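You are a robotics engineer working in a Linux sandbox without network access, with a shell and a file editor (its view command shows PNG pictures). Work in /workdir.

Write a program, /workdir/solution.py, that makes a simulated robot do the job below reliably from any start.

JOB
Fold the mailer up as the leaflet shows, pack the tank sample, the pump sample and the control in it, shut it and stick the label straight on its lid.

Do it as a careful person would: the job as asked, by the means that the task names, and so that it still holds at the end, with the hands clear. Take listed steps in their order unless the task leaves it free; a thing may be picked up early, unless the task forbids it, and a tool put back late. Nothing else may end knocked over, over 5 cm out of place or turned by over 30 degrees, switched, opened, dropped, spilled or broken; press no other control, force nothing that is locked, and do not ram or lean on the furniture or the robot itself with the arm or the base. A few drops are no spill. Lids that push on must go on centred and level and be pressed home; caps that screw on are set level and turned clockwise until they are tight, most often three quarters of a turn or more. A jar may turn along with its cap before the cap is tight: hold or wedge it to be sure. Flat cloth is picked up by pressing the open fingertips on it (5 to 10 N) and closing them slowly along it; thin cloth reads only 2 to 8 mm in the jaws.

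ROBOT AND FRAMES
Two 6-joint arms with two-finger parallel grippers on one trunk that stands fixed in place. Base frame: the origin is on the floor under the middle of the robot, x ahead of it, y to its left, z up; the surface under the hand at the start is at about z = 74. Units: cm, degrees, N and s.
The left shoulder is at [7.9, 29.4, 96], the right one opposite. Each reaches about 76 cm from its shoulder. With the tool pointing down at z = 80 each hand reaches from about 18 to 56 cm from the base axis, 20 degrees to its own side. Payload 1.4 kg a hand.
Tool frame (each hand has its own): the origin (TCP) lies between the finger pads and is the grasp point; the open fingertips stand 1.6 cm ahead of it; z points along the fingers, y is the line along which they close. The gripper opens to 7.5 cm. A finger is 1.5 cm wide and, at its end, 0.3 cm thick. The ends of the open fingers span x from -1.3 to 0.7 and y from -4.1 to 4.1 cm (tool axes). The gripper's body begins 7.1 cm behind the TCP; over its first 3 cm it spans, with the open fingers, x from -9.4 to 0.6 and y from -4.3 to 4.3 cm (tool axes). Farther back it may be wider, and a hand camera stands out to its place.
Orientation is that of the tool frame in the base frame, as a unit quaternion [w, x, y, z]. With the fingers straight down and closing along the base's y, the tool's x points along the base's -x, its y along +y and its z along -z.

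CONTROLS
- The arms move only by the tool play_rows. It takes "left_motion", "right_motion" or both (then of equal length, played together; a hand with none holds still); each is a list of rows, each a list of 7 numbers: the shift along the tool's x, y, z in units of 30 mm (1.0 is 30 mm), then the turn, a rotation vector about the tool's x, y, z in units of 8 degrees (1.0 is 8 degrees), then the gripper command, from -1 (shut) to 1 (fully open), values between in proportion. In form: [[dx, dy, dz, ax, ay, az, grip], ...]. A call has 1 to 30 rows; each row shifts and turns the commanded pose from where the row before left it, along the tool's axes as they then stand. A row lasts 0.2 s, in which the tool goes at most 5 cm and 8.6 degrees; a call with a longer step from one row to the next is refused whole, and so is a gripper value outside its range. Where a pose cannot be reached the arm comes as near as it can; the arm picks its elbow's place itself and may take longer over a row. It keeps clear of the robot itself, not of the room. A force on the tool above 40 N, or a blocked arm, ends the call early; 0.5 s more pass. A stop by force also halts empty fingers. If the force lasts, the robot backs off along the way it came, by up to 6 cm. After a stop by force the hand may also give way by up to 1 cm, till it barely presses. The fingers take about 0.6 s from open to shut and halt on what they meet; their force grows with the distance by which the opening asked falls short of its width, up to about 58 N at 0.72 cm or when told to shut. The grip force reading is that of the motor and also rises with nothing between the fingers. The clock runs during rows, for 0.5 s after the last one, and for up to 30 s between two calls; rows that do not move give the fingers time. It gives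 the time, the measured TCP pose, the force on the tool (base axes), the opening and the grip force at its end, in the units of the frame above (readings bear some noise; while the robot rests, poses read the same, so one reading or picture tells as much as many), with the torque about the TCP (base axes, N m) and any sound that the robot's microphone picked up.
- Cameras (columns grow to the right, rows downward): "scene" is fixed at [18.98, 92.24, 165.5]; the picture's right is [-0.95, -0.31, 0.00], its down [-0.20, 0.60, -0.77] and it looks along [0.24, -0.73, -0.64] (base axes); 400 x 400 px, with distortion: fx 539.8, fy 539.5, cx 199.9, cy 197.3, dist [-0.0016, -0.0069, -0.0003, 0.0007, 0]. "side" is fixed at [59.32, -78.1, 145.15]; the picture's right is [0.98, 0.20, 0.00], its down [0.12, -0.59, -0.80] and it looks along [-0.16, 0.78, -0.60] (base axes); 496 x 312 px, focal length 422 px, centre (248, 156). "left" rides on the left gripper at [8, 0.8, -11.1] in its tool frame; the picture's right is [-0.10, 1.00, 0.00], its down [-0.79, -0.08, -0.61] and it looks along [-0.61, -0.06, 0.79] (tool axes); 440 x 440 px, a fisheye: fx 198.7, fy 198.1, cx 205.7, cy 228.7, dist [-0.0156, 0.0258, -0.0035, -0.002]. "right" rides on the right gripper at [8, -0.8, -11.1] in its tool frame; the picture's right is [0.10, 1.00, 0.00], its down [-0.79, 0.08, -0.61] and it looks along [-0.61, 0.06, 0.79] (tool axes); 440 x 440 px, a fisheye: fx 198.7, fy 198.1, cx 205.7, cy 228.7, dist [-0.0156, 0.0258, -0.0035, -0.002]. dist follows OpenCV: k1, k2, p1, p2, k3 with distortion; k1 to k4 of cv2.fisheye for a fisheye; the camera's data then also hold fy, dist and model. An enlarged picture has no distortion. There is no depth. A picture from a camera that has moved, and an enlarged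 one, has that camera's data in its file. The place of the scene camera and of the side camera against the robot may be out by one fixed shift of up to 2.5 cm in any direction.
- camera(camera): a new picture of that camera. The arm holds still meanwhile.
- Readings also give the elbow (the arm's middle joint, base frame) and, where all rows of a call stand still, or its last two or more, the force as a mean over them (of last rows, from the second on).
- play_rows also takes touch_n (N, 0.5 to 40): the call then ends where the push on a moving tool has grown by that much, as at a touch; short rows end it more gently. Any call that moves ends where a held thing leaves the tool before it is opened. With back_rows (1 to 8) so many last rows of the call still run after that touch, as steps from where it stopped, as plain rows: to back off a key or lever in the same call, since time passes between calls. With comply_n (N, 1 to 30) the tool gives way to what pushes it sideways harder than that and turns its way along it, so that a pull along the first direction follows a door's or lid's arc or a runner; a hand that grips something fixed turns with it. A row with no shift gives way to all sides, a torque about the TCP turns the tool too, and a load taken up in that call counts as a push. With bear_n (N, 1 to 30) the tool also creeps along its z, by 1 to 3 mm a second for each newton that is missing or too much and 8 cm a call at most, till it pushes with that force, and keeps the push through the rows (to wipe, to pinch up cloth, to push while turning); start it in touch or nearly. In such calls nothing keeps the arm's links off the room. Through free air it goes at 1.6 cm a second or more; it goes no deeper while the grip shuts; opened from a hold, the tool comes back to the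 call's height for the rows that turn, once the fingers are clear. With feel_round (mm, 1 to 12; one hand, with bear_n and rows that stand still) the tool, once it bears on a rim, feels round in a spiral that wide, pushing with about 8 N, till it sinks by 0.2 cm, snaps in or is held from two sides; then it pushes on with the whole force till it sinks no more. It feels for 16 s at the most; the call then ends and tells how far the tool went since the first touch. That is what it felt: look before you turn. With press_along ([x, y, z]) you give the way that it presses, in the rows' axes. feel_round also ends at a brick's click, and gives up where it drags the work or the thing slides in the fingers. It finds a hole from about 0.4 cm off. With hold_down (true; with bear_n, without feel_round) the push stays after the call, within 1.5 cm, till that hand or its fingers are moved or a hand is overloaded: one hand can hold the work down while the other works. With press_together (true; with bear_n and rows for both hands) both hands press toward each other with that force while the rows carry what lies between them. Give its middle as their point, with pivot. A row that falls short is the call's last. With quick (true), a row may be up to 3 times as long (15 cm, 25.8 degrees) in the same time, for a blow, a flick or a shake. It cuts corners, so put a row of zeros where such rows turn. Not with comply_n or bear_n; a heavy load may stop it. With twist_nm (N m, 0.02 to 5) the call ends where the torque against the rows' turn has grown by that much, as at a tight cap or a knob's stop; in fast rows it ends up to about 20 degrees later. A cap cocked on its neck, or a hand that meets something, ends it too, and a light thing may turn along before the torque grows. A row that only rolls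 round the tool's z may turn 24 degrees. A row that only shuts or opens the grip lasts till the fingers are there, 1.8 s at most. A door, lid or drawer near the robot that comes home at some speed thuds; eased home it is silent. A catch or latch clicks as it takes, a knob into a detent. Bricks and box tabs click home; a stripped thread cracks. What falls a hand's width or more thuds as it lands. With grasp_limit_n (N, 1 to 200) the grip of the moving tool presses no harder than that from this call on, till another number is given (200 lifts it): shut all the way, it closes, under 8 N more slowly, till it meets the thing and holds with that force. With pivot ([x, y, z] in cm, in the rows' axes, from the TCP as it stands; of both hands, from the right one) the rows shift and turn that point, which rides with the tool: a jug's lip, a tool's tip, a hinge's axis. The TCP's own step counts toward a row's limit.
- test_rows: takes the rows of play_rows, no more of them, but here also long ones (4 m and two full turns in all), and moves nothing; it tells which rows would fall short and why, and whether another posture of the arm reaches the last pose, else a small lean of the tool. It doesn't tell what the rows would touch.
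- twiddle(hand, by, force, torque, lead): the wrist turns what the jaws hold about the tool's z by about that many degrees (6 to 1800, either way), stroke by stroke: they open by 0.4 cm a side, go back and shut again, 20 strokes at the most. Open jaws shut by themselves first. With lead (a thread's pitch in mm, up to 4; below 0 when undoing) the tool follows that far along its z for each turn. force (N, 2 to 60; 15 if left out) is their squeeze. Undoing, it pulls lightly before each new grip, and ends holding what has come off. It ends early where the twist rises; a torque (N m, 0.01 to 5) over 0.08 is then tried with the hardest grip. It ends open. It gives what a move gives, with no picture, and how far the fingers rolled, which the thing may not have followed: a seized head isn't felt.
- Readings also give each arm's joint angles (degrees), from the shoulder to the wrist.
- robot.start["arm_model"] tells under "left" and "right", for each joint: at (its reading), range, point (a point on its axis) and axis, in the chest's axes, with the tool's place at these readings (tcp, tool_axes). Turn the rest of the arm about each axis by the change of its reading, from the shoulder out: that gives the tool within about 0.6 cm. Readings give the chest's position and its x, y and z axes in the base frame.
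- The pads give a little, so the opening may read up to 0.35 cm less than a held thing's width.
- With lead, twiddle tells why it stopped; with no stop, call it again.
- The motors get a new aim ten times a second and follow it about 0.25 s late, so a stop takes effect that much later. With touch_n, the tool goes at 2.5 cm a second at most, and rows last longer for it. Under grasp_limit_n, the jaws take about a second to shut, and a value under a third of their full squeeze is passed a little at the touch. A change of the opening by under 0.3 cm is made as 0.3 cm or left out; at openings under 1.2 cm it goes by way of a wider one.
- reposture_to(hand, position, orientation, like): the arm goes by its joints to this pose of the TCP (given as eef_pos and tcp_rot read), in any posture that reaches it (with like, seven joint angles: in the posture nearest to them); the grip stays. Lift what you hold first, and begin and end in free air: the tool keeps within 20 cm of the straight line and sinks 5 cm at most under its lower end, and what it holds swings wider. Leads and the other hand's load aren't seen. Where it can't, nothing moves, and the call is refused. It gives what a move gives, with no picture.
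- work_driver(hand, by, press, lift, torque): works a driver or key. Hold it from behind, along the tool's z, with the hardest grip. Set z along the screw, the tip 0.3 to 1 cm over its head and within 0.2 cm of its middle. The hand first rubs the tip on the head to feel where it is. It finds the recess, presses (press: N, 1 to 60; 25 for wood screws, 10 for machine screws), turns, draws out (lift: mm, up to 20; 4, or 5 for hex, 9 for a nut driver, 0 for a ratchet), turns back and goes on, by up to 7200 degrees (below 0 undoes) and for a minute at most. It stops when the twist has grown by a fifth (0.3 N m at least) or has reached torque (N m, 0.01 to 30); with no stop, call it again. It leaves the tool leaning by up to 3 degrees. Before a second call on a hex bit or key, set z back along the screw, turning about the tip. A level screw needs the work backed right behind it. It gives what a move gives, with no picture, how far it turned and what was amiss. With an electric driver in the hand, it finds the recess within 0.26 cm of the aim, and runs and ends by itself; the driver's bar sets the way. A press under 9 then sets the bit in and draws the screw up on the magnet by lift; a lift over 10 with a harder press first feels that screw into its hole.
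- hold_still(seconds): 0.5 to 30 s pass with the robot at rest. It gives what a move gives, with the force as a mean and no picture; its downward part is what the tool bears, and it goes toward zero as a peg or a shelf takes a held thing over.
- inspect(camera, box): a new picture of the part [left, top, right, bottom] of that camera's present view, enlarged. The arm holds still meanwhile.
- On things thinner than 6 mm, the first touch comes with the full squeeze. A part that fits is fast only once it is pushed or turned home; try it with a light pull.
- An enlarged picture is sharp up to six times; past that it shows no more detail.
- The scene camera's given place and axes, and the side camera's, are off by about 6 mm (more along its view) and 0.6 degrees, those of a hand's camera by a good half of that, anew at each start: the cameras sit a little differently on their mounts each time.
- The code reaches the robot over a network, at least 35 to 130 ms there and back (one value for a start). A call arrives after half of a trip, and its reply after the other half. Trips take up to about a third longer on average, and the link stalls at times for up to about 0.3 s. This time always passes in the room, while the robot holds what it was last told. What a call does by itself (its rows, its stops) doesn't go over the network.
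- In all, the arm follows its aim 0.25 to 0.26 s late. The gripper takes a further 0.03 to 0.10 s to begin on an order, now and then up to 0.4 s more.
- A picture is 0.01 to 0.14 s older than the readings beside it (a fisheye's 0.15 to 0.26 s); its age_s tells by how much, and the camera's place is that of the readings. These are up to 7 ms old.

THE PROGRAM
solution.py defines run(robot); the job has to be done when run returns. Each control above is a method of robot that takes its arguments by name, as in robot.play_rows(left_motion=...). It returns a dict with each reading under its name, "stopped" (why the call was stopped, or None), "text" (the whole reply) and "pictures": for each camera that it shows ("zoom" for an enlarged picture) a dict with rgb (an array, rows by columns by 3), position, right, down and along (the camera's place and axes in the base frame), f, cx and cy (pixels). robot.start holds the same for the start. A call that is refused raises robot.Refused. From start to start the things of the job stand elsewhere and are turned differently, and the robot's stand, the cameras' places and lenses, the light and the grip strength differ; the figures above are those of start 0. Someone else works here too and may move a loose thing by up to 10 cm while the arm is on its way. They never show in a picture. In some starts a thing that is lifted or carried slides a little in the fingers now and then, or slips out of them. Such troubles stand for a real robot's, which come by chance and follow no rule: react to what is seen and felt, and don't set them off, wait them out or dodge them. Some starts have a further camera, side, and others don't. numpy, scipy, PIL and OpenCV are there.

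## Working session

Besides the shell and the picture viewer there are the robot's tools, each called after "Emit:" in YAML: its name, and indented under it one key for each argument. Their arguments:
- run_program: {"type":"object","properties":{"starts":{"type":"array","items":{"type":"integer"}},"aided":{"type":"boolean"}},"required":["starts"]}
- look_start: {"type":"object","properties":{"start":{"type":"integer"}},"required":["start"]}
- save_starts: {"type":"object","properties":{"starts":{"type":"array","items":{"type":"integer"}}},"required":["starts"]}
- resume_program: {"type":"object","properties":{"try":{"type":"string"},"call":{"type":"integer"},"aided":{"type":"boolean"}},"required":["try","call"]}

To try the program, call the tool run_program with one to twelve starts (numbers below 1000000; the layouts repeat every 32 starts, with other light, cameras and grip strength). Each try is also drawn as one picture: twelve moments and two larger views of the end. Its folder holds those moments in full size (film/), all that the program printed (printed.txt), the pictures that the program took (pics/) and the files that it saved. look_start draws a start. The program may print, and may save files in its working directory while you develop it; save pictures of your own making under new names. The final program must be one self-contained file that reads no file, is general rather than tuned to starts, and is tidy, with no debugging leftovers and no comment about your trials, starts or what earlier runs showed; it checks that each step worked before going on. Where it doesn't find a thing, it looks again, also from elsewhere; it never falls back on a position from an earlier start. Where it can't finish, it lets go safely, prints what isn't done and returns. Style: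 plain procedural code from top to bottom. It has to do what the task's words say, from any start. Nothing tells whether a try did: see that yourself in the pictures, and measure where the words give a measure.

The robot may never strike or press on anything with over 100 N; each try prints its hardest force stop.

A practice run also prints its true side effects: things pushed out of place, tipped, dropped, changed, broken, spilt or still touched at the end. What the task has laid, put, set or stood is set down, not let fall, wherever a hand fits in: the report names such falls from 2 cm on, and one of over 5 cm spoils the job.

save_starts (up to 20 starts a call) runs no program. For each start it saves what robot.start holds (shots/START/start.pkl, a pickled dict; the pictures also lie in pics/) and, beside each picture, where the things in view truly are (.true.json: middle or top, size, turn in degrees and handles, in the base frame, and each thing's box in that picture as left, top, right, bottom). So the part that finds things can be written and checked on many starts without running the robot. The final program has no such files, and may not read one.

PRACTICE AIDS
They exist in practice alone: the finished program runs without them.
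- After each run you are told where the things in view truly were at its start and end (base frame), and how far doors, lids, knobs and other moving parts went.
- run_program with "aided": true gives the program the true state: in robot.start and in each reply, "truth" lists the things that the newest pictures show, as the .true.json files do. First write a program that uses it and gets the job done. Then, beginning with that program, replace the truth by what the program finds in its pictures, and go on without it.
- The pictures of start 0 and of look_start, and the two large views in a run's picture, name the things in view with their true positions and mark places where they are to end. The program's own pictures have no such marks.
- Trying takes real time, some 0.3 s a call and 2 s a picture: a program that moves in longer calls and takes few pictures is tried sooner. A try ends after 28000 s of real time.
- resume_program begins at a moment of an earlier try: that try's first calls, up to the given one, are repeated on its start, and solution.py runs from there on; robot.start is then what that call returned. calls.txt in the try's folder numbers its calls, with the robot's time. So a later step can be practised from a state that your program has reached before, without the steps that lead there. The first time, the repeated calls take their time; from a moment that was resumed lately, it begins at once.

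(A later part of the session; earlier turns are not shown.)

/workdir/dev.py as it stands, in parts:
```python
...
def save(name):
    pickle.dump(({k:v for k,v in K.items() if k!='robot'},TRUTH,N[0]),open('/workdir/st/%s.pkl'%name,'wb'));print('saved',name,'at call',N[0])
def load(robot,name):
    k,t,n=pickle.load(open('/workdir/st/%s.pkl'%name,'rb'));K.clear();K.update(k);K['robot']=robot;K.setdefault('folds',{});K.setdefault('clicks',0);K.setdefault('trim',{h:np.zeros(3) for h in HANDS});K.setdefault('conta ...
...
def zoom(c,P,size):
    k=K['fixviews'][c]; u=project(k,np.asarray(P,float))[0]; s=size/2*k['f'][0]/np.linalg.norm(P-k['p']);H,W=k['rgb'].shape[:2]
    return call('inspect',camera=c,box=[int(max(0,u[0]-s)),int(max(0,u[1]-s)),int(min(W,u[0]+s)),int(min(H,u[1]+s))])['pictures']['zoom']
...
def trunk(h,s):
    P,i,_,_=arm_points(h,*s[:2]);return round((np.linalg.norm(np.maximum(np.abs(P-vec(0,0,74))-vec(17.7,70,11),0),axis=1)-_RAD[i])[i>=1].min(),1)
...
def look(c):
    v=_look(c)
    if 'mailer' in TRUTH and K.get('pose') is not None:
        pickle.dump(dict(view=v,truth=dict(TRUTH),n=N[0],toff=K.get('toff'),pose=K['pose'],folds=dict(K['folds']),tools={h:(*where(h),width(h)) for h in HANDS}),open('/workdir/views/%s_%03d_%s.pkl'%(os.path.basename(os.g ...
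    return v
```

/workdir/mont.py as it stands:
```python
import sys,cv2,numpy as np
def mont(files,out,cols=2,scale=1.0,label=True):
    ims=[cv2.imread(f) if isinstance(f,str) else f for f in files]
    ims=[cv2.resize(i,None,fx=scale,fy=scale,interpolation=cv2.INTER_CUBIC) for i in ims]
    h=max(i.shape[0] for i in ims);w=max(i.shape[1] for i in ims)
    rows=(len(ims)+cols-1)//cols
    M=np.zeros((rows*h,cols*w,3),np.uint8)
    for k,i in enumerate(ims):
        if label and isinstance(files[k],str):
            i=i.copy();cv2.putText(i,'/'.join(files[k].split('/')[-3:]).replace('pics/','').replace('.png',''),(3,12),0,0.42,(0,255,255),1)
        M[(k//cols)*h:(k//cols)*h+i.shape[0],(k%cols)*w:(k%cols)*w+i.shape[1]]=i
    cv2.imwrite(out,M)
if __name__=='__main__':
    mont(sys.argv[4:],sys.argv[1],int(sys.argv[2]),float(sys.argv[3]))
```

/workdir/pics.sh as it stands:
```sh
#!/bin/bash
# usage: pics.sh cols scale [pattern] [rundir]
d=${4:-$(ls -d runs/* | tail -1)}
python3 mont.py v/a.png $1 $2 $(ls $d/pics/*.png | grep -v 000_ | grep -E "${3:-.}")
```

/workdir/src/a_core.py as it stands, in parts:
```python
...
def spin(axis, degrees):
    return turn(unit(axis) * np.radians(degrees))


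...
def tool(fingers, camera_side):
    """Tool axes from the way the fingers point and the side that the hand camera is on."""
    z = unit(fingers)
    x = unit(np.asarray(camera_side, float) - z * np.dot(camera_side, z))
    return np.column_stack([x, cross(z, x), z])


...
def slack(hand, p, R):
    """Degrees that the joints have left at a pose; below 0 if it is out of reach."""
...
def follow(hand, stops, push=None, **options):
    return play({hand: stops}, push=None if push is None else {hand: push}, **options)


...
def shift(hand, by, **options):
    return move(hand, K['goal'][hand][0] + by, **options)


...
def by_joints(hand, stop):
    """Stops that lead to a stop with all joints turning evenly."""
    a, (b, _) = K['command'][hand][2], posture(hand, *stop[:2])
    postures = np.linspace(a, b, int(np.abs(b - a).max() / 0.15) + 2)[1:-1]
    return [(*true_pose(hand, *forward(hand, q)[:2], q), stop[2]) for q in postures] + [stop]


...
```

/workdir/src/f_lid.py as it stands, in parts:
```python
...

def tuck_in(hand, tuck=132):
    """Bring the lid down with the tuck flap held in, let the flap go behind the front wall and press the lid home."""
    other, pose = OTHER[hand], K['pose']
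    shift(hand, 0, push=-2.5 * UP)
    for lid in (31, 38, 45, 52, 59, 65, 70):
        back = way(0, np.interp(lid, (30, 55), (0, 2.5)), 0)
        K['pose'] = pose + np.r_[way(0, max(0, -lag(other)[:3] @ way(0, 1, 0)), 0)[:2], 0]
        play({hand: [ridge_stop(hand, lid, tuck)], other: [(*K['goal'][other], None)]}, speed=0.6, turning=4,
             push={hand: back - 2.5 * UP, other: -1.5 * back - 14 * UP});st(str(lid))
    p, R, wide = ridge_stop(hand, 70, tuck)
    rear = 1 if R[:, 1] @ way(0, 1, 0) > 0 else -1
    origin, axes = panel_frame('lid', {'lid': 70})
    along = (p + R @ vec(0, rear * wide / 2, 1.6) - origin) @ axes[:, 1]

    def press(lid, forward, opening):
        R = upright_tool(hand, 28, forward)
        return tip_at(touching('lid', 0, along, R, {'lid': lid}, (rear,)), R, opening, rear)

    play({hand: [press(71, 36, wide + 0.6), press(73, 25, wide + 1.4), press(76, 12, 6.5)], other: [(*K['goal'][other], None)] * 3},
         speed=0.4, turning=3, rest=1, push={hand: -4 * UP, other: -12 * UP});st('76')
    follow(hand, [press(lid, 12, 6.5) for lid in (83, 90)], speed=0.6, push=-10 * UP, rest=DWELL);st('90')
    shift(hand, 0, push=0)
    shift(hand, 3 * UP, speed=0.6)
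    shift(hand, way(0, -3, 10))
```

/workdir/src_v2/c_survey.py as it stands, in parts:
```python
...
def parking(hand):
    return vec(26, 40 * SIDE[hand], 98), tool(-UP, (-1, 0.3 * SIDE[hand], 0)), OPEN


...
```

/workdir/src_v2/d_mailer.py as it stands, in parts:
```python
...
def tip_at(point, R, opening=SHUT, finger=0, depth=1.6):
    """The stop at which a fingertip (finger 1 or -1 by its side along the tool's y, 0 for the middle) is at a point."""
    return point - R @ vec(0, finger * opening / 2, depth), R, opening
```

Emit:
resume_program:
  try: "102_start29"
  call: 301
  aided: true

```text
start 29: the program ran to its end; ended at 482 s after 28 calls; force stops 0; side effects: none; picture: runs/104_start29/film.png
truly, at the start (base frame, cm): mailer middle [39.6, -6.9, 74.1], turned -90.0 degrees; tank sample middle [58.1, 24.5, 75.7], turned -67.0 degrees; mailer inside top [40.0, -6.9, 74.3], turned -90.0 degrees; pump sample middle [47.1, 17.0, 75.7], turned -46.0 degrees; control middle [58.3, 9.7, 75.7], turned 124.0 degrees; label middle [48.1, -35.8, 81.5], turned -74.0 degrees; mailer right outer wall middle [39.6, -18.6, 74.1], turned to -0.0 degrees (shut 90.0, open 0.0); mailer right front ear middle [31.7, -17.6, 74.1], turned to -0.0 degrees (shut 90.0, open 0.0); mailer right wall top middle [39.6, -21.9, 74.1], turned to -0.0 degrees (shut 90.0, open 0.0); red lead middle [38.4, 56.0, 74.2]; mailer right inner wall middle [39.6, -25.0, 74.1], turned to -0.0 degrees (shut 90.0, open 0.0); white lead middle [38.4, 44.0, 74.2]; mailer front wall middle [31.6, -6.9, 74.1], turned to 0.0 degrees (shut 90.0, open 0.0); mailer right back ear middle [47.5, -17.6, 74.1], turned to 0.0 degrees (shut 90.0, open 0.0); mailer back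 wall middle [47.7, -6.9, 74.1], turned to -0.0 degrees (shut 90.0, open 0.0); red plug middle [50.4, 53.8, 74.6], turned -90.0 degrees
truly, at the end (base frame, cm): mailer middle [42.7, 0.2, 74.1], turned -87.0 degrees; tank sample middle [58.1, 24.5, 75.7], turned -67.0 degrees; mailer inside top [43.1, 0.2, 74.3], turned -87.0 degrees; pump sample middle [43.1, 25.4, 75.7], turned -37.0 degrees; control middle [54.8, 19.6, 75.7], turned 60.0 degrees; label middle [48.1, -35.8, 81.5], turned -74.0 degrees; mailer back wall middle [47.8, 0.4, 77.1], turned to 91.2 degrees (shut 90.0, open 0.0); mailer lid middle [42.7, 0.2, 79.7], turned to 91.5 degrees (shut 90.0, open 0.0); mailer left lid wing middle [42.4, 7.4, 77.7], turned to 103.2 degrees (shut 90.0, open 0.0); mailer left inner wall middle [42.2, 8.3, 77.2], turned to 98.8 degrees (shut 90.0, open 0.0); mailer left outer wall middle [42.2, 9.0, 77.1], turned to 89.6 degrees (shut 90.0, open 0.0); mailer left wall top middle [42.2, 8.7, 80.0], turned to 80.4 degrees (shut 90.0, open 0.0); mailer right lid wing middle [43.2, -7.6, 77.6], turned to 89.0 degrees (shut 90.0, open 0.0); mailer right inner wall middle [43.1, -8.0, 77.2], turned to 98.9 degrees (shut 90.0, open 0.0); mailer tuck flap middle [37.8, -0.1, 76.9], turned to 88.0 degrees (shut 90.0, open 0.0); mailer front wall middle [37.5, -0.1, 77.0], turned to 89.3 degrees (shut 90.0, open 0.0)
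truly, parts that move: mailer right outer wall turns from 90 (shut) to 0 (open) degrees: -0 at the start, -0 to 89.6 on the way, 89.6 at the end; mailer right front ear turns from 90 (shut) to 0 (open) degrees: -0 at the start, -0 to 89.5 on the way, 89.4 at the end; mailer right wall top turns from 90 (shut) to 0 (open) degrees: -0 at the start, -0 to 80.4 on the way, 80.2 at the end; mailer right inner wall turns from 90 (shut) to 0 (open) degrees: -0 at the start, -0 to 98.9 on the way, 98.9 at the end; mailer front wall turns from 90 (shut) to 0 (open) degrees: 0 at the start, 0 to 90.1 on the way, 89.3 at the end; mailer right back ear turns from 90 (shut) to 0 (open) degrees: 0 at the start, 0 to 0 on the way, 0 at the end; mailer back wall turns from 90 (shut) to 0 (open) degrees: -0 at the start, -0 to 91.3 on the way, 91.2 at the end; mailer tuck flap turns from 90 (shut) to 0 (open) degrees: 107.3 at the start, 88 to 114.1 on the way, 88 at the end
   T#305 [42.2, 0.2, 74.1] -89.0 0 lid=39 Rlidwing=87 Llidwing=103 tuckflap=109
    31 l lag=[0.2 -0.1 -0.4]/1.2 w=0.00 push=[-0.1 0 -14 0 0 0] r lag=[-1 0.2 0.6]/2.7 w=3.70 push=[0.1 0 -2.5 0 0 0]
   T#307 [42.5, 0.2, 74.1] -89.0 0 lid=47 Rlidwing=88 Llidwing=103 tuckflap=110
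    38 l lag=[0.5 -0.5 -0.4]/0.5 w=0.00 push=[-1.2 0 -14 0 0 0] r lag=[-0.9 0.1 0.3]/2.3 w=3.70 push=[0.8 0 -2.5 0 0 0]
   T#309 [42.7, 0.2, 74.2] -88.0 0 lid=55 Rlidwing=88 Llidwing=103 tuckflap=114
    45 l lag=[0.6 -0.6 -0.4]/0.8 w=0.00 push=[-2.2 0 -14 0 0 0] r lag=[-0.9 0.1 0]/2.2 w=3.70 push=[1.5 0 -2.5 0 0 0]
   T#311 [42.8, 0.2, 74.3] -88.0 1 lid=64 Rlidwing=88 Llidwing=103 tuckflap=114
    52 l lag=[0.6 -0.7 -0.4]/1.1 w=0.00 push=[-3.3 0 -14 0 0 0] r lag=[-0.7 0.1 -0.3]/2.0 w=3.70 push=[2.2 0 -2.5 0 0 0]
   T#313 [42.8, 0.2, 74.4] -88.0 3 lid=74 Rlidwing=88 Llidwing=103 tuckflap=114
    59 l lag=[0.6 -0.7 -0.4]/1.1 w=0.00 push=[-3.7 -0.1 -14 0 0 0] r lag=[-0.5 0.1 -0.5]/1.7 w=3.73 push=[2.5 0 -2.5 0 0 0]
   T#315 [42.8, 0.1, 74.2] -88.0 1 lid=76 Rlidwing=89 Llidwing=103 tuckflap=114
    65 l lag=[0.6 -0.7 -0.4]/1.1 w=0.00 push=[-3.7 -0.1 -14 0 0 0] r lag=[-0.7 0 -0.5]/2.0 w=3.73 push=[2.5 0 -2.5 0 0 0]
   ! 316 stopped in row 2 (right hand): the held thing left the tool; the commanded pose is now the measured one
   T#319 [43.4, 0.3, 74.1] -88.0 0 lid=77 Rlidwing=89 Llidwing=103 tuckflap=110
    70 l lag=[1.1 -0.7 -0.5]/2.3 w=0.00 push=[-3.7 -0.1 -14 0 0 0] r lag=[-0.4 0.1 -0.1]/1.0 w=3.70 push=[2.5 0 -2.5 0 0 0]
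   T#321 [42.9, 0.3, 74.1] -86.0 0 lid=79 Rlidwing=89 Llidwing=103 tuckflap=99
    76 l lag=[1.2 -0.7 -0.4]/3.1 w=0.00 push=[0 0 -12 0 0 0] r lag=[0.1 -0.3 -0.4]/1.3 w=6.47 push=[0 0 -4 0 0 0]
   T#323 [42.6, 0.1, 74.1] -87.0 0 lid=92 Rlidwing=89 Llidwing=103 tuckflap=88
    90 l lag=[1.3 -0.7 -0.4]/3.1 w=0.00 push=[0 0 -12 0 0 0] r lag=[-0.1 -0.4 -0.4]/1.6 w=6.47 push=[0 0 -10 0 0 0]
   T#327 [42.7, 0.2, 74.1] -87.0 0 lid=92 Rlidwing=89 Llidwing=103 tuckflap=88
   T#329 [42.7, 0.2, 74.1] -87.0 0 lid=92 Rlidwing=89 Llidwing=103 tuckflap=88
saved shut at call 329
```

```bash
cd /workdir; sed -i 's/def tuck_in(hand, tuck=132)/def tuck_in(hand, tuck=130)/' src/f_lid.py; cat t_top.py; ls v | head -30; ls views | wc -l; python3 - <<'E'
import json,glob
for s in range(32):
    T={}
    for f in glob.glob('/workdir/shots/%d/pics/*.true.json'%s):
        d=json.load(open(f))
        for t in (d if isinstance(d,list) else d.get('things',d)): T[t['name']]=t
    if s==0: print(list(T)); print(T['label']); print([t for n,t in T.items() if 'feeder' in n or 'leaflet' in n])
    g=lambda n:(T[n].get('centre') or T[n].get('middle'))[:2] if n in T else None
    print(s,g('mailer'),T['mailer']['yaw'],'label',g('label'),T['label']['yaw'] if 'label' in T else None,[g(n) for n in('tank sample','pump sample','control')],len(glob.glob('/workdir/shots/%d/pics/*side.png'%s)))
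E
```

```text
from dev import *
tiles=[]
for s in range(32):
    st=pickle.load(open(f'shots/{s}/start.pkl','rb'))
    class R_: start=st
    begin(R_)
    V={c:(hand_view(c,p) if c in HANDS else view_of(p)) for c,p in st['pictures'].items()}
    x,y=np.mgrid[90:15:-0.36,65:-55:-0.36]
    P=np.column_stack([x.ravel(),y.ravel(),np.full(x.size,74.)])
    best=np.zeros((x.size,3));bs=np.full(x.size,-1.)
    for c,pr in (('side',1),('scene',2)):
        if c not in V: continue
        v=V[c];u=project(v,P);ok=in_picture(v,u)
        col=np.stack([sample(v['rgb'][...,k].astype(np.float32),u) for k in range(3)],1)
        sc=ok*np.where(col.max(1)<65,0.1*pr,pr)
        m=sc>bs;best[m]=col[m]*ok[m,None];bs[m]=sc[m]
    im=np.ascontiguousarray(best.reshape(*x.shape,3)[...,::-1].astype(np.uint8))
    for g in (20,40,60,80): cv2.line(im,(0,int((90-g)/.36)),(im.shape[1],int((90-g)/.36)),(0,255,255),1)
    [cv2.line(im,(int((65-g)/.36),0),(int((65-g)/.36),220),(0,255,255),1) for g in (0,30)]
    cv2.putText(im,str(s),(2,14),0,0.5,(0,0,255),2);tiles.append(im)
cv2.imwrite('v/a.png',np.vstack([np.hstack((tiles+[tiles[0]*0]*4)[i*6:i*6+6]) for i in range(6)]))
a.png
b.png
cal2.pkl
flat.npy
196
['mailer', 'tank sample', 'mailer inside', 'pump sample', 'control', 'label', 'mailer left inner wall', 'mailer left wall top', 'mailer left front ear', 'mailer left outer wall', 'mailer left back ear', 'mailer front wall', 'mailer left lid wing', 'mailer back wall', 'mailer lid', 'white lead']
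{'name': 'label', 'centre': [55.5, -27.8, 81.5], 'size': [6.0, 8.0, 0.0], 'yaw': -85.0, 'tilt': 0, 'foot_top_z': [81.5, 81.6], 'box': [24, 249, 53, 273]}
[]
0 [38.9, -0.7] -102.0 label [55.5, -27.8] -85.0 [[42.1, 31.8], [55.2, 18.7], [60.1, 28.1]] 1
1 [50.8, -9.8] 74.0 label [55.6, -37.4] -83.0 [[50.9, 18.1], [48.7, 26.4], [58.1, 19.2]] 1
2 [37.7, -2.3] -110.0 label [49.5, -28.3] -109.0 [[53.2, 17.0], [63.0, 26.7], [51.3, 31.8]] 1
3 [51.6, 11.6] 130.0 label [56.7, -26.3] -109.0 [[64.9, 35.5], [66.1, 22.7], [60.0, 28.9]] 1
4 [48.0, -4.9] -124.0 label [61.9, -31.1] -90.0 [[43.8, 19.0], [65.1, 29.9], [54.7, 17.8]] 1
5 [35.8, 17.1] -102.0 label [56.3, -17.3] -91.0 [[57.0, 31.7], [53.2, 43.5], [50.4, 32.3]] 1
6 [40.6, 0.7] -109.0 label [53.0, -24.7] -93.0 [[51.2, 33.7], [72.1, 21.6], [38.3, 25.3]] 1
7 [37.3, 1.8] -120.0 label [51.4, -35.1] -54.0 [[33.3, 22.5], [46.0, 29.9], [53.8, 23.5]] 1
8 [48.1, -8.4] 123.0 label [58.6, -42.9] -63.0 [[59.7, 16.3], [60.9, 5.4], [39.8, 19.8]] 1
9 [44.3, 2.7] -104.0 label [43.0, -27.8] -58.0 [[34.1, 21.5], [33.8, 37.8], [44.3, 29.1]] 1
10 [35.7, -7.1] -107.0 label [53.4, -41.6] -89.0 [[33.3, 16.2], [48.4, 17.1], [40.2, 19.1]] 1
11 [44.0, -2.6] -81.0 label [63.8, -25.4] -85.0 [[68.1, 35.1], [50.9, 20.4], [62.7, 18.6]] 1
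12 [43.2, 3.9] -119.0 label [57.9, -33.4] -64.0 [[53.4, 36.7], [57.9, 16.2], [48.7, 30.4]] 1
13 [47.1, -5.6] -121.0 label [59.3, -32.0] -95.0 [[70.3, 22.2], [47.4, 22.3], [55.3, 30.2]] 1
14 [51.2, 4.2] 103.0 label [38.0, -27.8] -77.0 [[65.4, 19.6], [49.3, 33.0], [36.1, 22.5]] 1
15 [45.7, 1.9] 137.0 label [43.2, -32.4] -83.0 [[70.3, 19.6], [58.8, 23.3], [49.0, 36.2]] 1
16 [44.0, -3.1] -113.0 label [58.3, -25.5] -108.0 [[42.6, 34.5], [39.8, 27.3], [39.2, 19.2]] 1
17 [33.0, -4.3] -74.0 label [32.8, -33.6] -91.0 [[55.6, 18.6], [44.8, 33.8], [59.1, 12.4]] 1
18 [38.6, 3.6] -80.0 label [49.8, -20.7] -106.0 [[37.8, 40.4], [56.9, 30.1], [26.8, 34.5]] 1
19 [41.7, 11.8] -86.0 label [43.5, -22.2] -102.0 [[40.4, 40.3], [62.9, 40.2], [68.8, 27.5]] 1
20 [47.4, 6.3] -83.0 label [68.2, -29.1] -77.0 [[39.8, 32.2], [55.7, 32.3], [71.1, 26.2]] 1
21 [48.2, 7.9] 140.0 label [40.7, -23.8] -76.0 [[47.3, 39.2], [63.9, 26.1], [37.2, 34.9]] 1
22 [32.1, 0.4] -104.0 label [46.9, -24.4] -87.0 [[42.9, 39.8], [60.7, 34.8], [53.4, 31.9]] 1
23 [38.3, 16.0] -86.0 label [44.0, -20.6] -87.0 [[40.0, 43.7], [51.2, 35.7], [62.2, 35.6]] 1
24 [37.2, 8.5] -88.0 label [51.9, -17.9] -122.0 [[55.7, 29.7], [49.2, 33.8], [42.7, 42.5]] 1
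25 [37.0, -4.3] -31.0 label [44.5, -27.4] -123.0 [[48.5, 33.8], [41.5, 27.1], [29.0, 16.2]] 1
26 [47.8, 8.7] -168.0 label [47.7, -32.6] -70.0 [[47.5, 24.6], [55.1, 28.9], [65.4, 23.1]] 1
27 [44.8, -5.5] -36.0 label [33.6, -24.3] -105.0 [[53.3, 24.6], [35.6, 17.8], [27.4, 28.3]] 1
28 [36.2, 2.5] -56.0 label [42.7, -27.6] -81.0 [[27.9, 26.7], [45.9, 35.8], [53.3, 38.5]] 1
29 [39.6, -6.9] -90.0 label [48.1, -35.8] -74.0 [[58.1, 24.5], [47.1, 17.0], [58.3, 9.7]] 1
30 [47.2, 8.8] -73.0 label [61.9, -17.0] -85.0 [[47.7, 34.0], [66.3, 39.3], [71.2, 28.2]] 1
31 [46.7, 11.0] -82.0 label [62.7, -10.9] -101.0 [[50.8, 34.6], [44.9, 41.2], [57.1, 46.4]] 1
```

```bash
cd /workdir; python3 t_top.py
```

```text
(no output)
```

View /workdir/v/a.png

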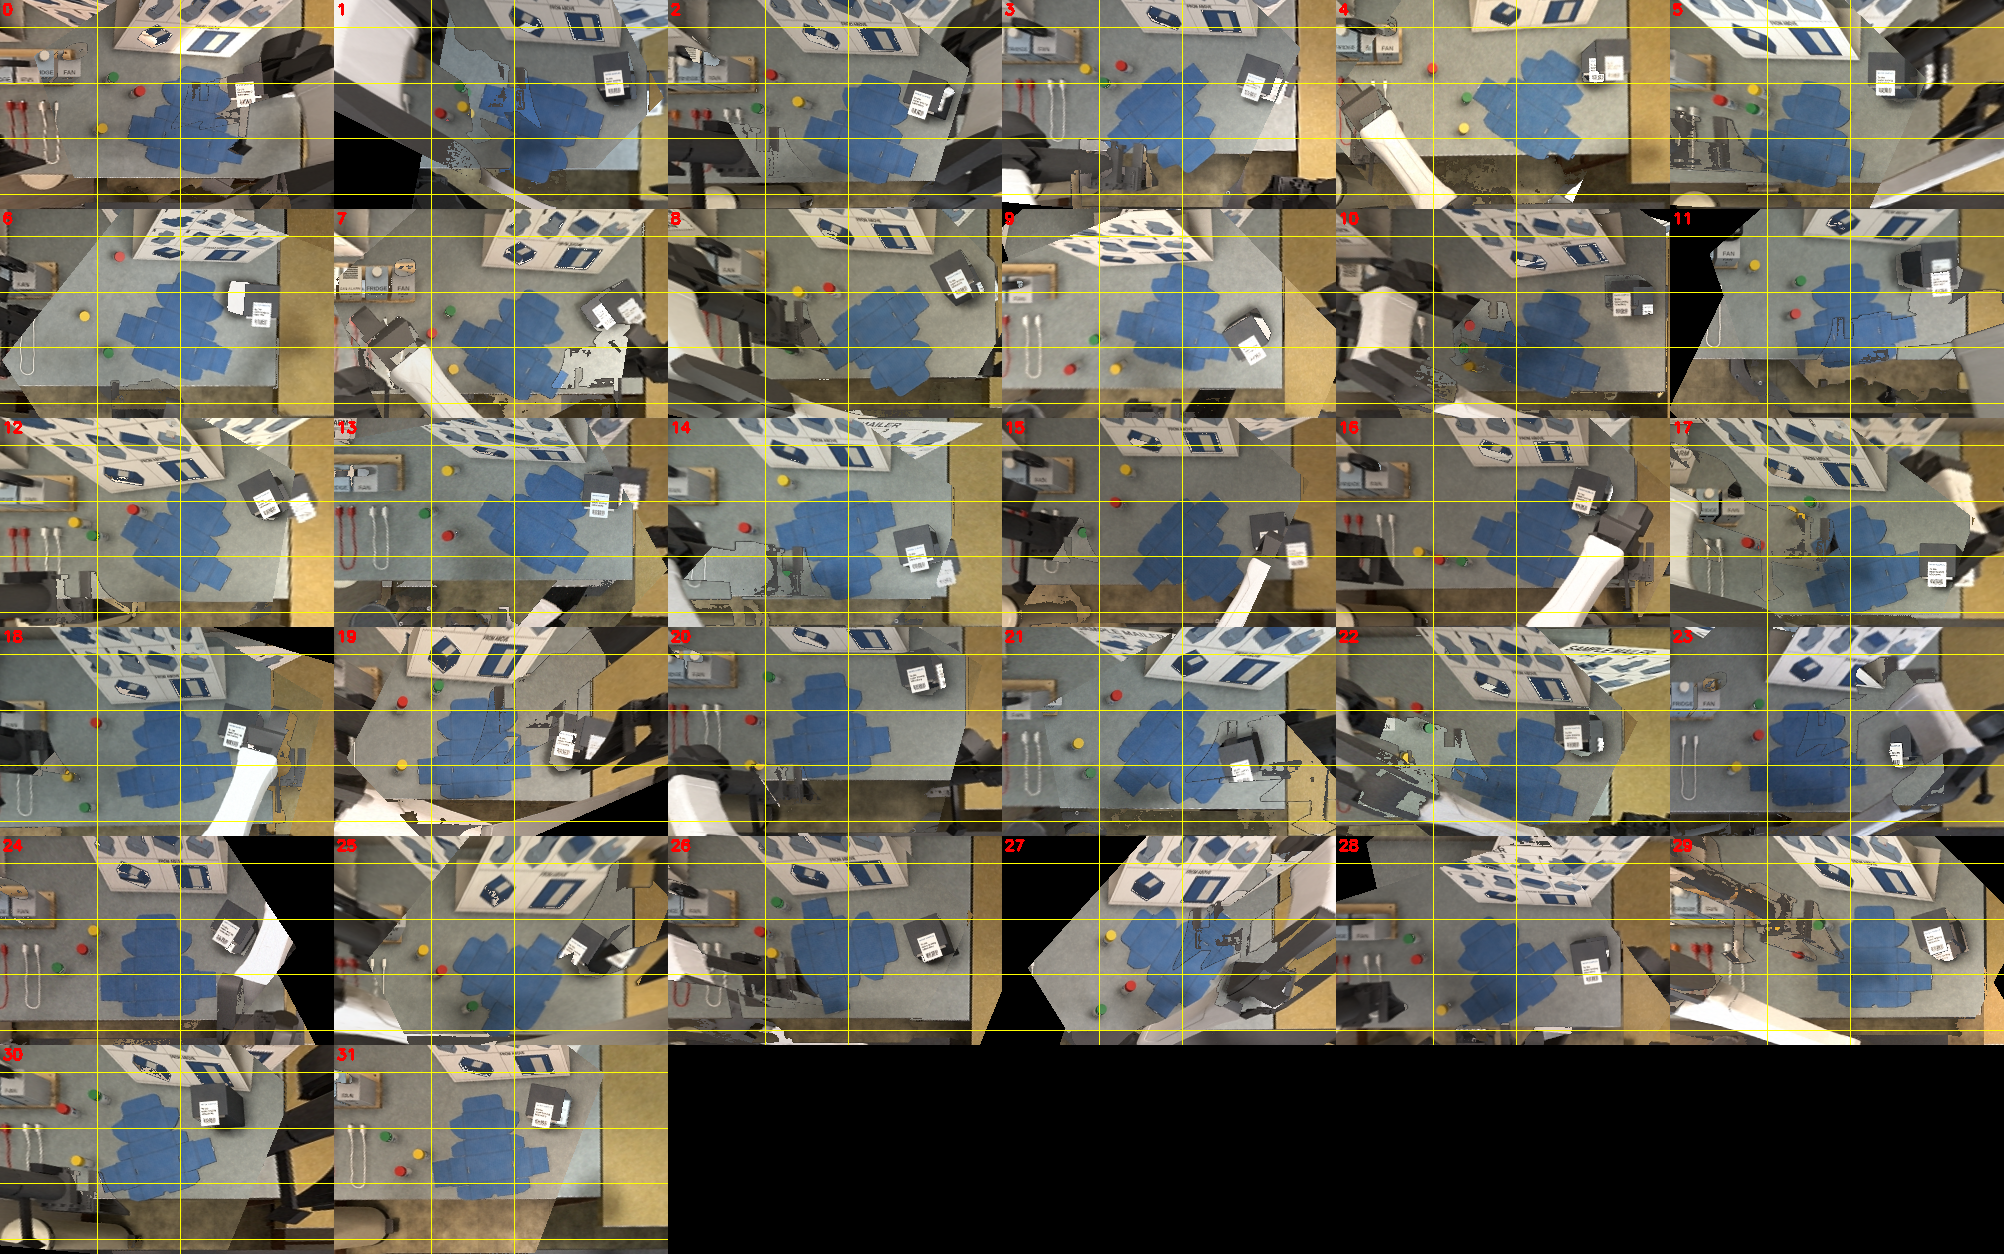

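```bash
cd /workdir; cat > solution.py <<'E'
import sys; sys.path.insert(0,'/workdir')
from dev import *
def run(robot):
    load(robot,'shut');K['brief']=True
    shift('left',0,push=0);shift('left',way(-2,2,1));shift('left',way(-10,0,10))
    follow('left',by_joints('left',parking('left')))
    L=vec(48.1-0.9,-35.8-0.2,81.5)
    for f,c,d in (((0.1,0,-1),(-1,0,0),vec(-4,0,8)),((0.7,0,-1),(-1,0,0),vec(-8,0,3)),((0,-0.7,-1),(0,1,0),vec(-3,6,3))):
        follow('right',by_joints('right',(L+d+6*UP,tool(f,c),OPEN))+[(L+d,tool(f,c),OPEN)],rest=1);look('right')
    follow('right',[(L+vec(-10,12,12),tool(-UP,(-1,0,0)),OPEN)])
    zoom('scene',L,22)
    zoom('side',L,22)
    zoom('scene',vec(74,-5,80),40)
    zoom('side',vec(74,-5,80),40)
    save('prelabel')
E
```

```text
(no output)
```

Emit:
resume_program:
  try: "104_start29"
  call: 329
  aided: true

```text
start 29: the program ran to its end; ended at 504 s after 15 calls; force stops 0; side effects: none; picture: runs/105_start29/film.png
truly, at the start (base frame, cm): mailer middle [39.6, -6.9, 74.1], turned -90.0 degrees; tank sample middle [58.1, 24.5, 75.7], turned -67.0 degrees; mailer inside top [40.0, -6.9, 74.3], turned -90.0 degrees; pump sample middle [47.1, 17.0, 75.7], turned -46.0 degrees; control middle [58.3, 9.7, 75.7], turned 124.0 degrees; label middle [48.1, -35.8, 81.5], turned -74.0 degrees; mailer right outer wall middle [39.6, -18.6, 74.1], turned to -0.0 degrees (shut 90.0, open 0.0); mailer right front ear middle [31.7, -17.6, 74.1], turned to -0.0 degrees (shut 90.0, open 0.0); mailer right wall top middle [39.6, -21.9, 74.1], turned to -0.0 degrees (shut 90.0, open 0.0); red lead middle [38.4, 56.0, 74.2]; mailer right inner wall middle [39.6, -25.0, 74.1], turned to -0.0 degrees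 (shut 90.0, open 0.0); white lead middle [38.4, 44.0, 74.2]; mailer front wall middle [31.6, -6.9, 74.1], turned to 0.0 degrees (shut 90.0, open 0.0); mailer right back ear middle [47.5, -17.6, 74.1], turned to 0.0 degrees (shut 90.0, open 0.0); mailer back wall middle [47.7, -6.9, 74.1], turned to -0.0 degrees (shut 90.0, open 0.0); red plug middle [50.4, 53.8, 74.6], turned -90.0 degrees
truly, at the end (base frame, cm): mailer middle [41.9, 0.1, 74.1], turned -86.0 degrees; tank sample middle [58.1, 24.5, 75.7], turned -67.0 degrees; pump sample middle [43.1, 25.4, 75.7], turned -37.0 degrees; control middle [54.8, 19.6, 75.7], turned 60.0 degrees; label middle [48.1, -35.8, 81.5], turned -74.0 degrees; mailer right wall top middle [42.5, -8.4, 80.0], turned to 80.2 degrees (shut 90.0, open 0.0); mailer right front ear middle [39.6, -8.6, 76.9], turned to 89.4 degrees (shut 90.0, open 0.0); mailer right outer wall middle [42.5, -8.7, 77.1], turned to 89.6 degrees (shut 90.0, open 0.0); mailer right inner wall middle [42.5, -8.0, 77.2], turned to 98.9 degrees (shut 90.0, open 0.0); mailer right lid wing middle [42.6, -7.6, 77.6], turned to 89.0 degrees (shut 90.0, open 0.0); label feeder middle [52.3, -34.6, 77.7], turned -74.0 degrees; white lead middle [38.4, 44.0, 74.2]; mailer lid middle [42.0, 0.1, 79.7], turned to 91.5 degrees (shut 90.0, open 0.0); mailer front wall middle [36.8, -0.2, 77.0], turned to 89.3 degrees (shut 90.0, open 0.0); mailer tuck flap middle [37.1, -0.2, 76.9], turned to 88.0 degrees (shut 90.0, open 0.0); mailer back wall middle [47.0, 0.5, 77.1], turned to 91.1 degrees (shut 90.0, open 0.0)
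truly, parts that move: mailer right outer wall turns from 90 (shut) to 0 (open) degrees: -0 at the start, -0 to 89.6 on the way, 89.6 at the end; mailer right front ear turns from 90 (shut) to 0 (open) degrees: -0 at the start, -0 to 89.5 on the way, 89.4 at the end; mailer right wall top turns from 90 (shut) to 0 (open) degrees: -0 at the start, -0 to 80.4 on the way, 80.2 at the end; mailer right inner wall turns from 90 (shut) to 0 (open) degrees: -0 at the start, -0 to 98.9 on the way, 98.9 at the end; mailer front wall turns from 90 (shut) to 0 (open) degrees: 0 at the start, 0 to 90.1 on the way, 89.3 at the end; mailer right back ear turns from 90 (shut) to 0 (open) degrees: 0 at the start, 0 to 0 on the way, 0 at the end; mailer back wall turns from 90 (shut) to 0 (open) degrees: -0 at the start, -0 to 91.3 on the way, 91.1 at the end; mailer tuck flap turns from 90 (shut) to 0 (open) degrees: 107.3 at the start, 88 to 114.1 on the way, 88 at the end
saved prelabel at call 344
```

```bash
cd /workdir; ./pics.sh 4 1.1
```

```text
(no output)
```

View /workdir/v/a.png

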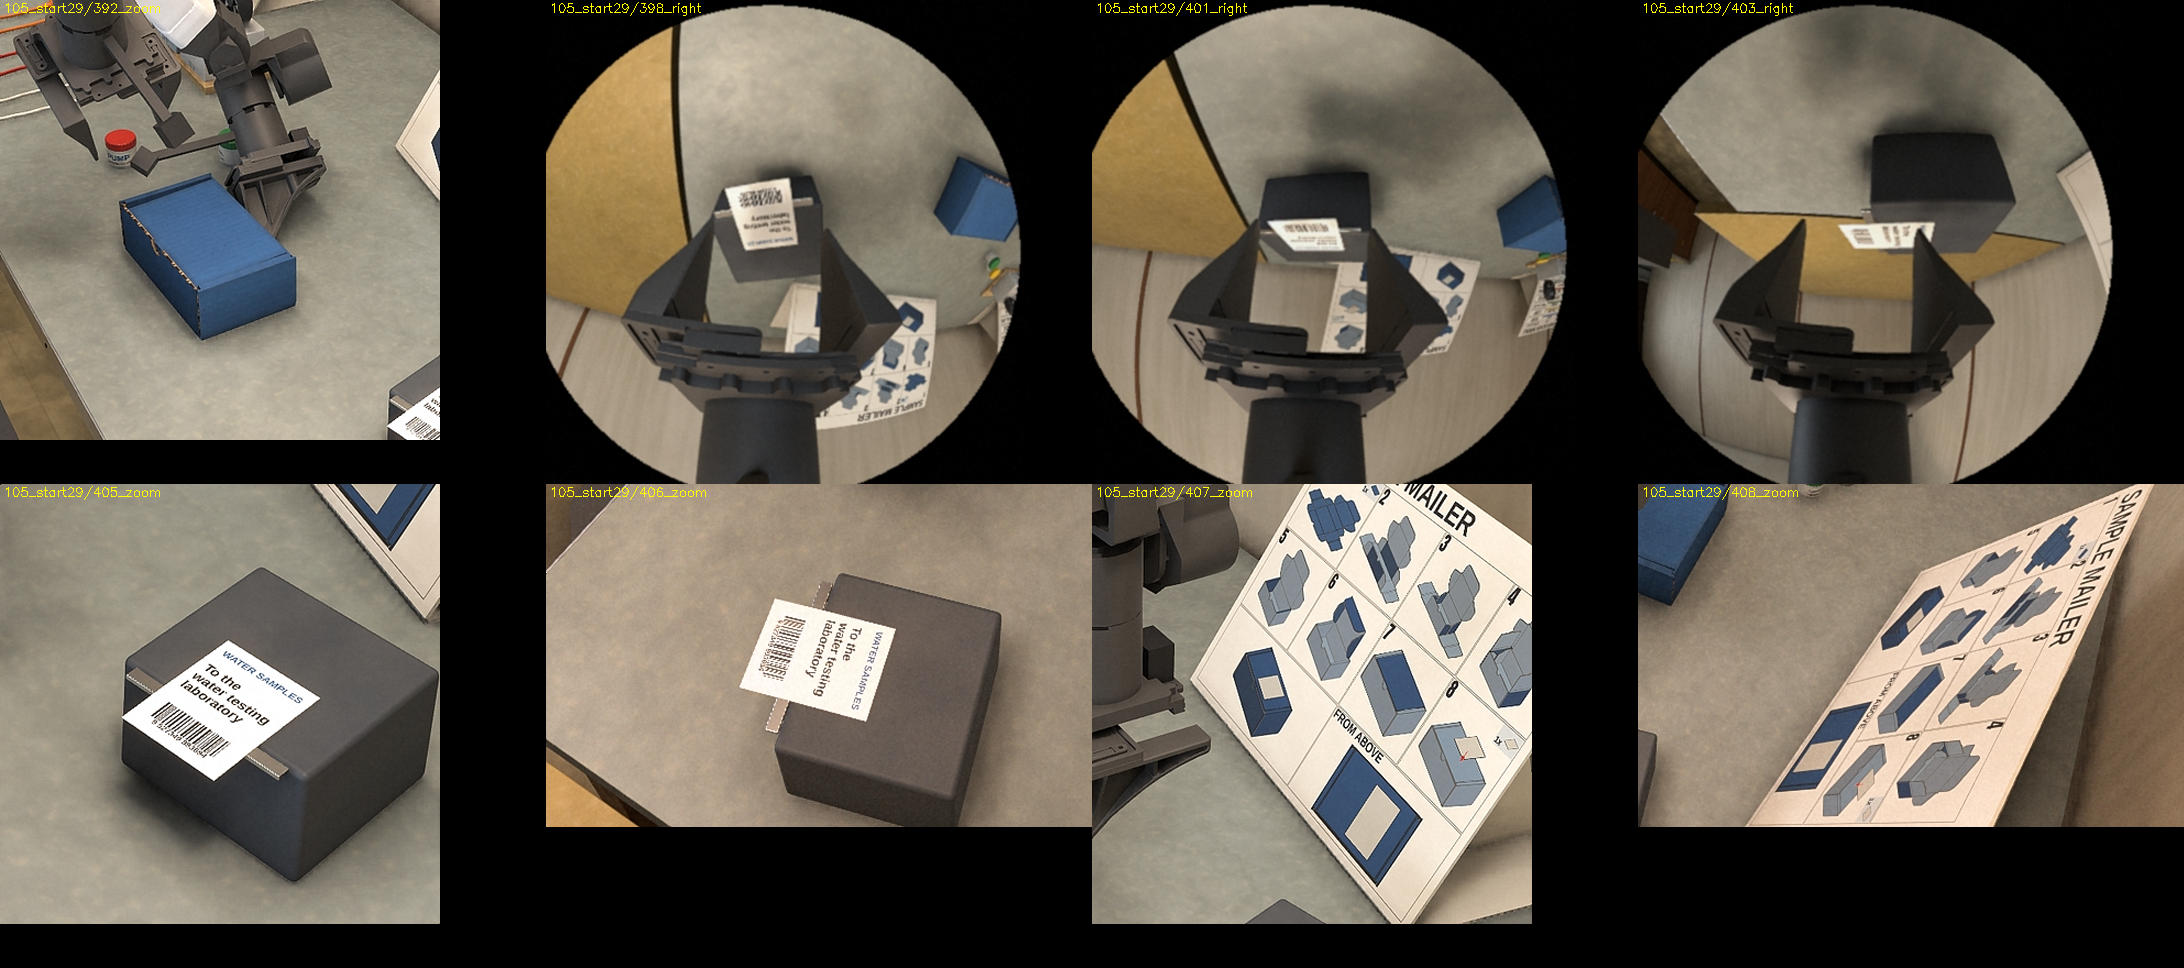

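```bash
cd /workdir; python3 - <<'E'
import cv2,numpy as np
im=cv2.imread('runs/105_start29/pics/407_zoom.png');print(im.shape)
s=1/1.1
P=np.float32([(1352-1092,745-484),(1421-1092,820-484),(1378-1092,884-484),(1311-1092,808-484)])*s
H=cv2.getPerspectiveTransform(P,np.float32([(0,0),(17.9,0),(17.9,10.6),(0,10.6)])*20+(560,520))if 0 else cv2.getPerspectiveTransform(P,np.float32(np.array([(0,0),(17.9,0),(17.9,10.6),(0,10.6)])*20+(700,520)))
cv2.imwrite('v/a.png',cv2.warpPerspective(im,H,(1300,850),flags=cv2.INTER_CUBIC))
E
python3 - <<'E'
import json,glob
for s in (0,29):
  for f in glob.glob('/workdir/shots/%d/pics/*.true.json'%s):
    for t in json.load(open(f)):
        if 'label' in t['name'] or 'inside' in t['name']: print(s,f[-22:],t)
E
```

```text
(400, 400, 3)Traceback (most recent call last):
  File "<stdin>", line 5, in <module>
TypeError: string indices must be integers, not 'str'
```

View /workdir/v/a.png

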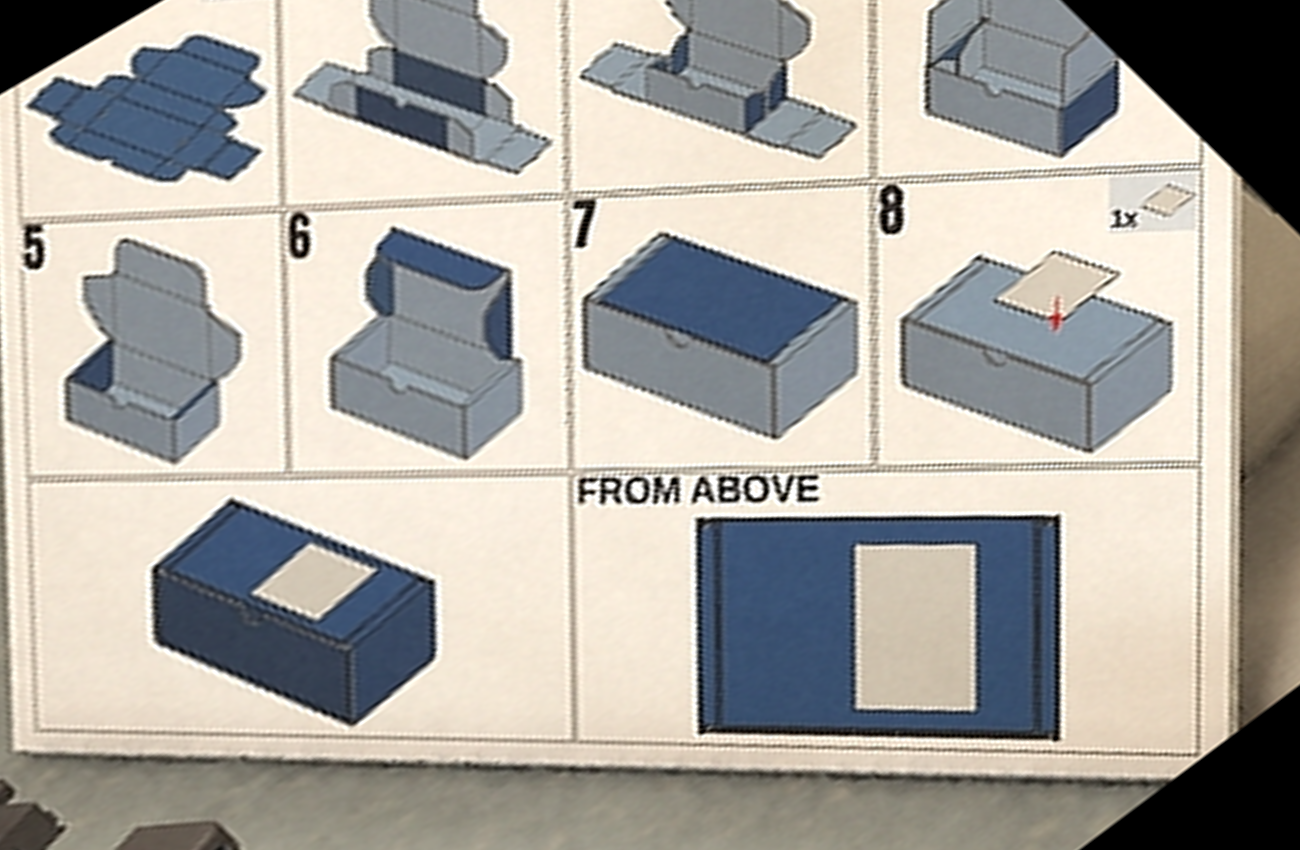

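```bash
cd /workdir; cat > t_truth.py <<'E'
import json,glob
def truth(s):
    T={}
    for f in sorted(glob.glob('/workdir/shots/%d/pics/*.true.json'%s)):
        d=json.load(open(f))
        for t in (d if isinstance(d,list) else d.get('things',d)): T[t['name']]=t
    return T
E
cat > t.py <<'E'
from dev import *
from t_truth import truth
k,t,n=pickle.load(open('st/half.pkl','rb'));K.update(k)
K['error']={h:ERROR_MEAN.copy() for h in HANDS}
def grip(c,yaw,psi,phi,cam,back=0):
    A=spin(UP,yaw);f=vec(-sin(psi)*cos(phi),cos(psi)*cos(phi),-sin(phi))
    R=A@tool(f,cam*vec(cos(psi),sin(psi),0))
    return tip_at(c+A@vec(np.clip(psi/30,-1.5,1.5),-2.5,0)-back*R[:,2],R)
def ok(s,h='right'):
    return min(slack(h,*s[:2]),3*trunk(h,s))
PS=(-60,-45,-30,-15,0,15,30,45,60,75,90)
for phi in (10,25,40):
  for cam in (1,-1):
    print('phi',phi,'cam',cam,PS)
    print('  place R',[int(ok(grip(vec(41.5,-1.8,80.3),-90,psi,phi,cam))) for psi in PS])
    good=np.zeros((32,len(PS)))
    for s in range(32):
        T=truth(s)['label']
        good[s]=[min(ok(grip(vec(*T['centre']),T['yaw'],psi,phi,cam,b)) for b in (0,4)) for psi in PS]
    print('  count  ',(good>3).sum(0),'none:',[s for s in range(32) if good[s,4:].max()<3])
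    np.save('v/lab_%d_%d.npy'%(phi,cam),good)
E
python3 t.py
```

```text
phi 10 cam 1 (-60, -45, -30, -15, 0, 15, 30, 45, 60, 75, 90)
  place R [6, 4, 1, 4, -3, -7, -8, -5, -4, 0, 0]
  count   [10 10 11 12  9  3  4  5  3  1  1] none: [0, 1, 2, 6, 7, 9, 10, 12, 14, 15, 17, 19, 21, 22, 23, 26, 27, 28, 29]
phi 10 cam -1 (-60, -45, -30, -15, 0, 15, 30, 45, 60, 75, 90)
  place R [-164, -3, 0, 0, -6, -6, -4, 0, 0, 10, 6]
  count   [ 2  4  6  7  5 10 11 14 14 11  8] none: [14, 15, 17, 27]
phi 25 cam 1 (-60, -45, -30, -15, 0, 15, 30, 45, 60, 75, 90)
  place R [5, 0, 16, 14, 10, 8, 9, 9, 9, 2, 0]
  count   [25 28 21 23 19 16 10  5  2  1  0] none: [7, 8, 9, 14, 15, 17, 21, 22, 23, 26, 27, 28, 29]
phi 25 cam -1 (-60, -45, -30, -15, 0, 15, 30, 45, 60, 75, 90)
  place R [0, 0, 0, 0, 0, 11, 9, 12, 20, 28, 18]
  count   [ 2  5  9 13 20 20 25 25 20 18 13] none: []
phi 40 cam 1 (-60, -45, -30, -15, 0, 15, 30, 45, 60, 75, 90)
  place R [4, 6, 28, 24, 20, 18, 18, 16, 13, 0, 0]
  count   [24 30 27 25 22 15 10  6  1  1  0] none: [7, 8, 9, 12, 14, 15, 17, 21, 27, 28]
phi 40 cam -1 (-60, -45, -30, -15, 0, 15, 30, 45, 60, 75, 90)
  place R [-12, 0, 0, 0, 0, 7, 16, 20, 27, 32, 33]
  count   [ 2  5  8 16 19 26 28 26 26 19 13] none: []
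```

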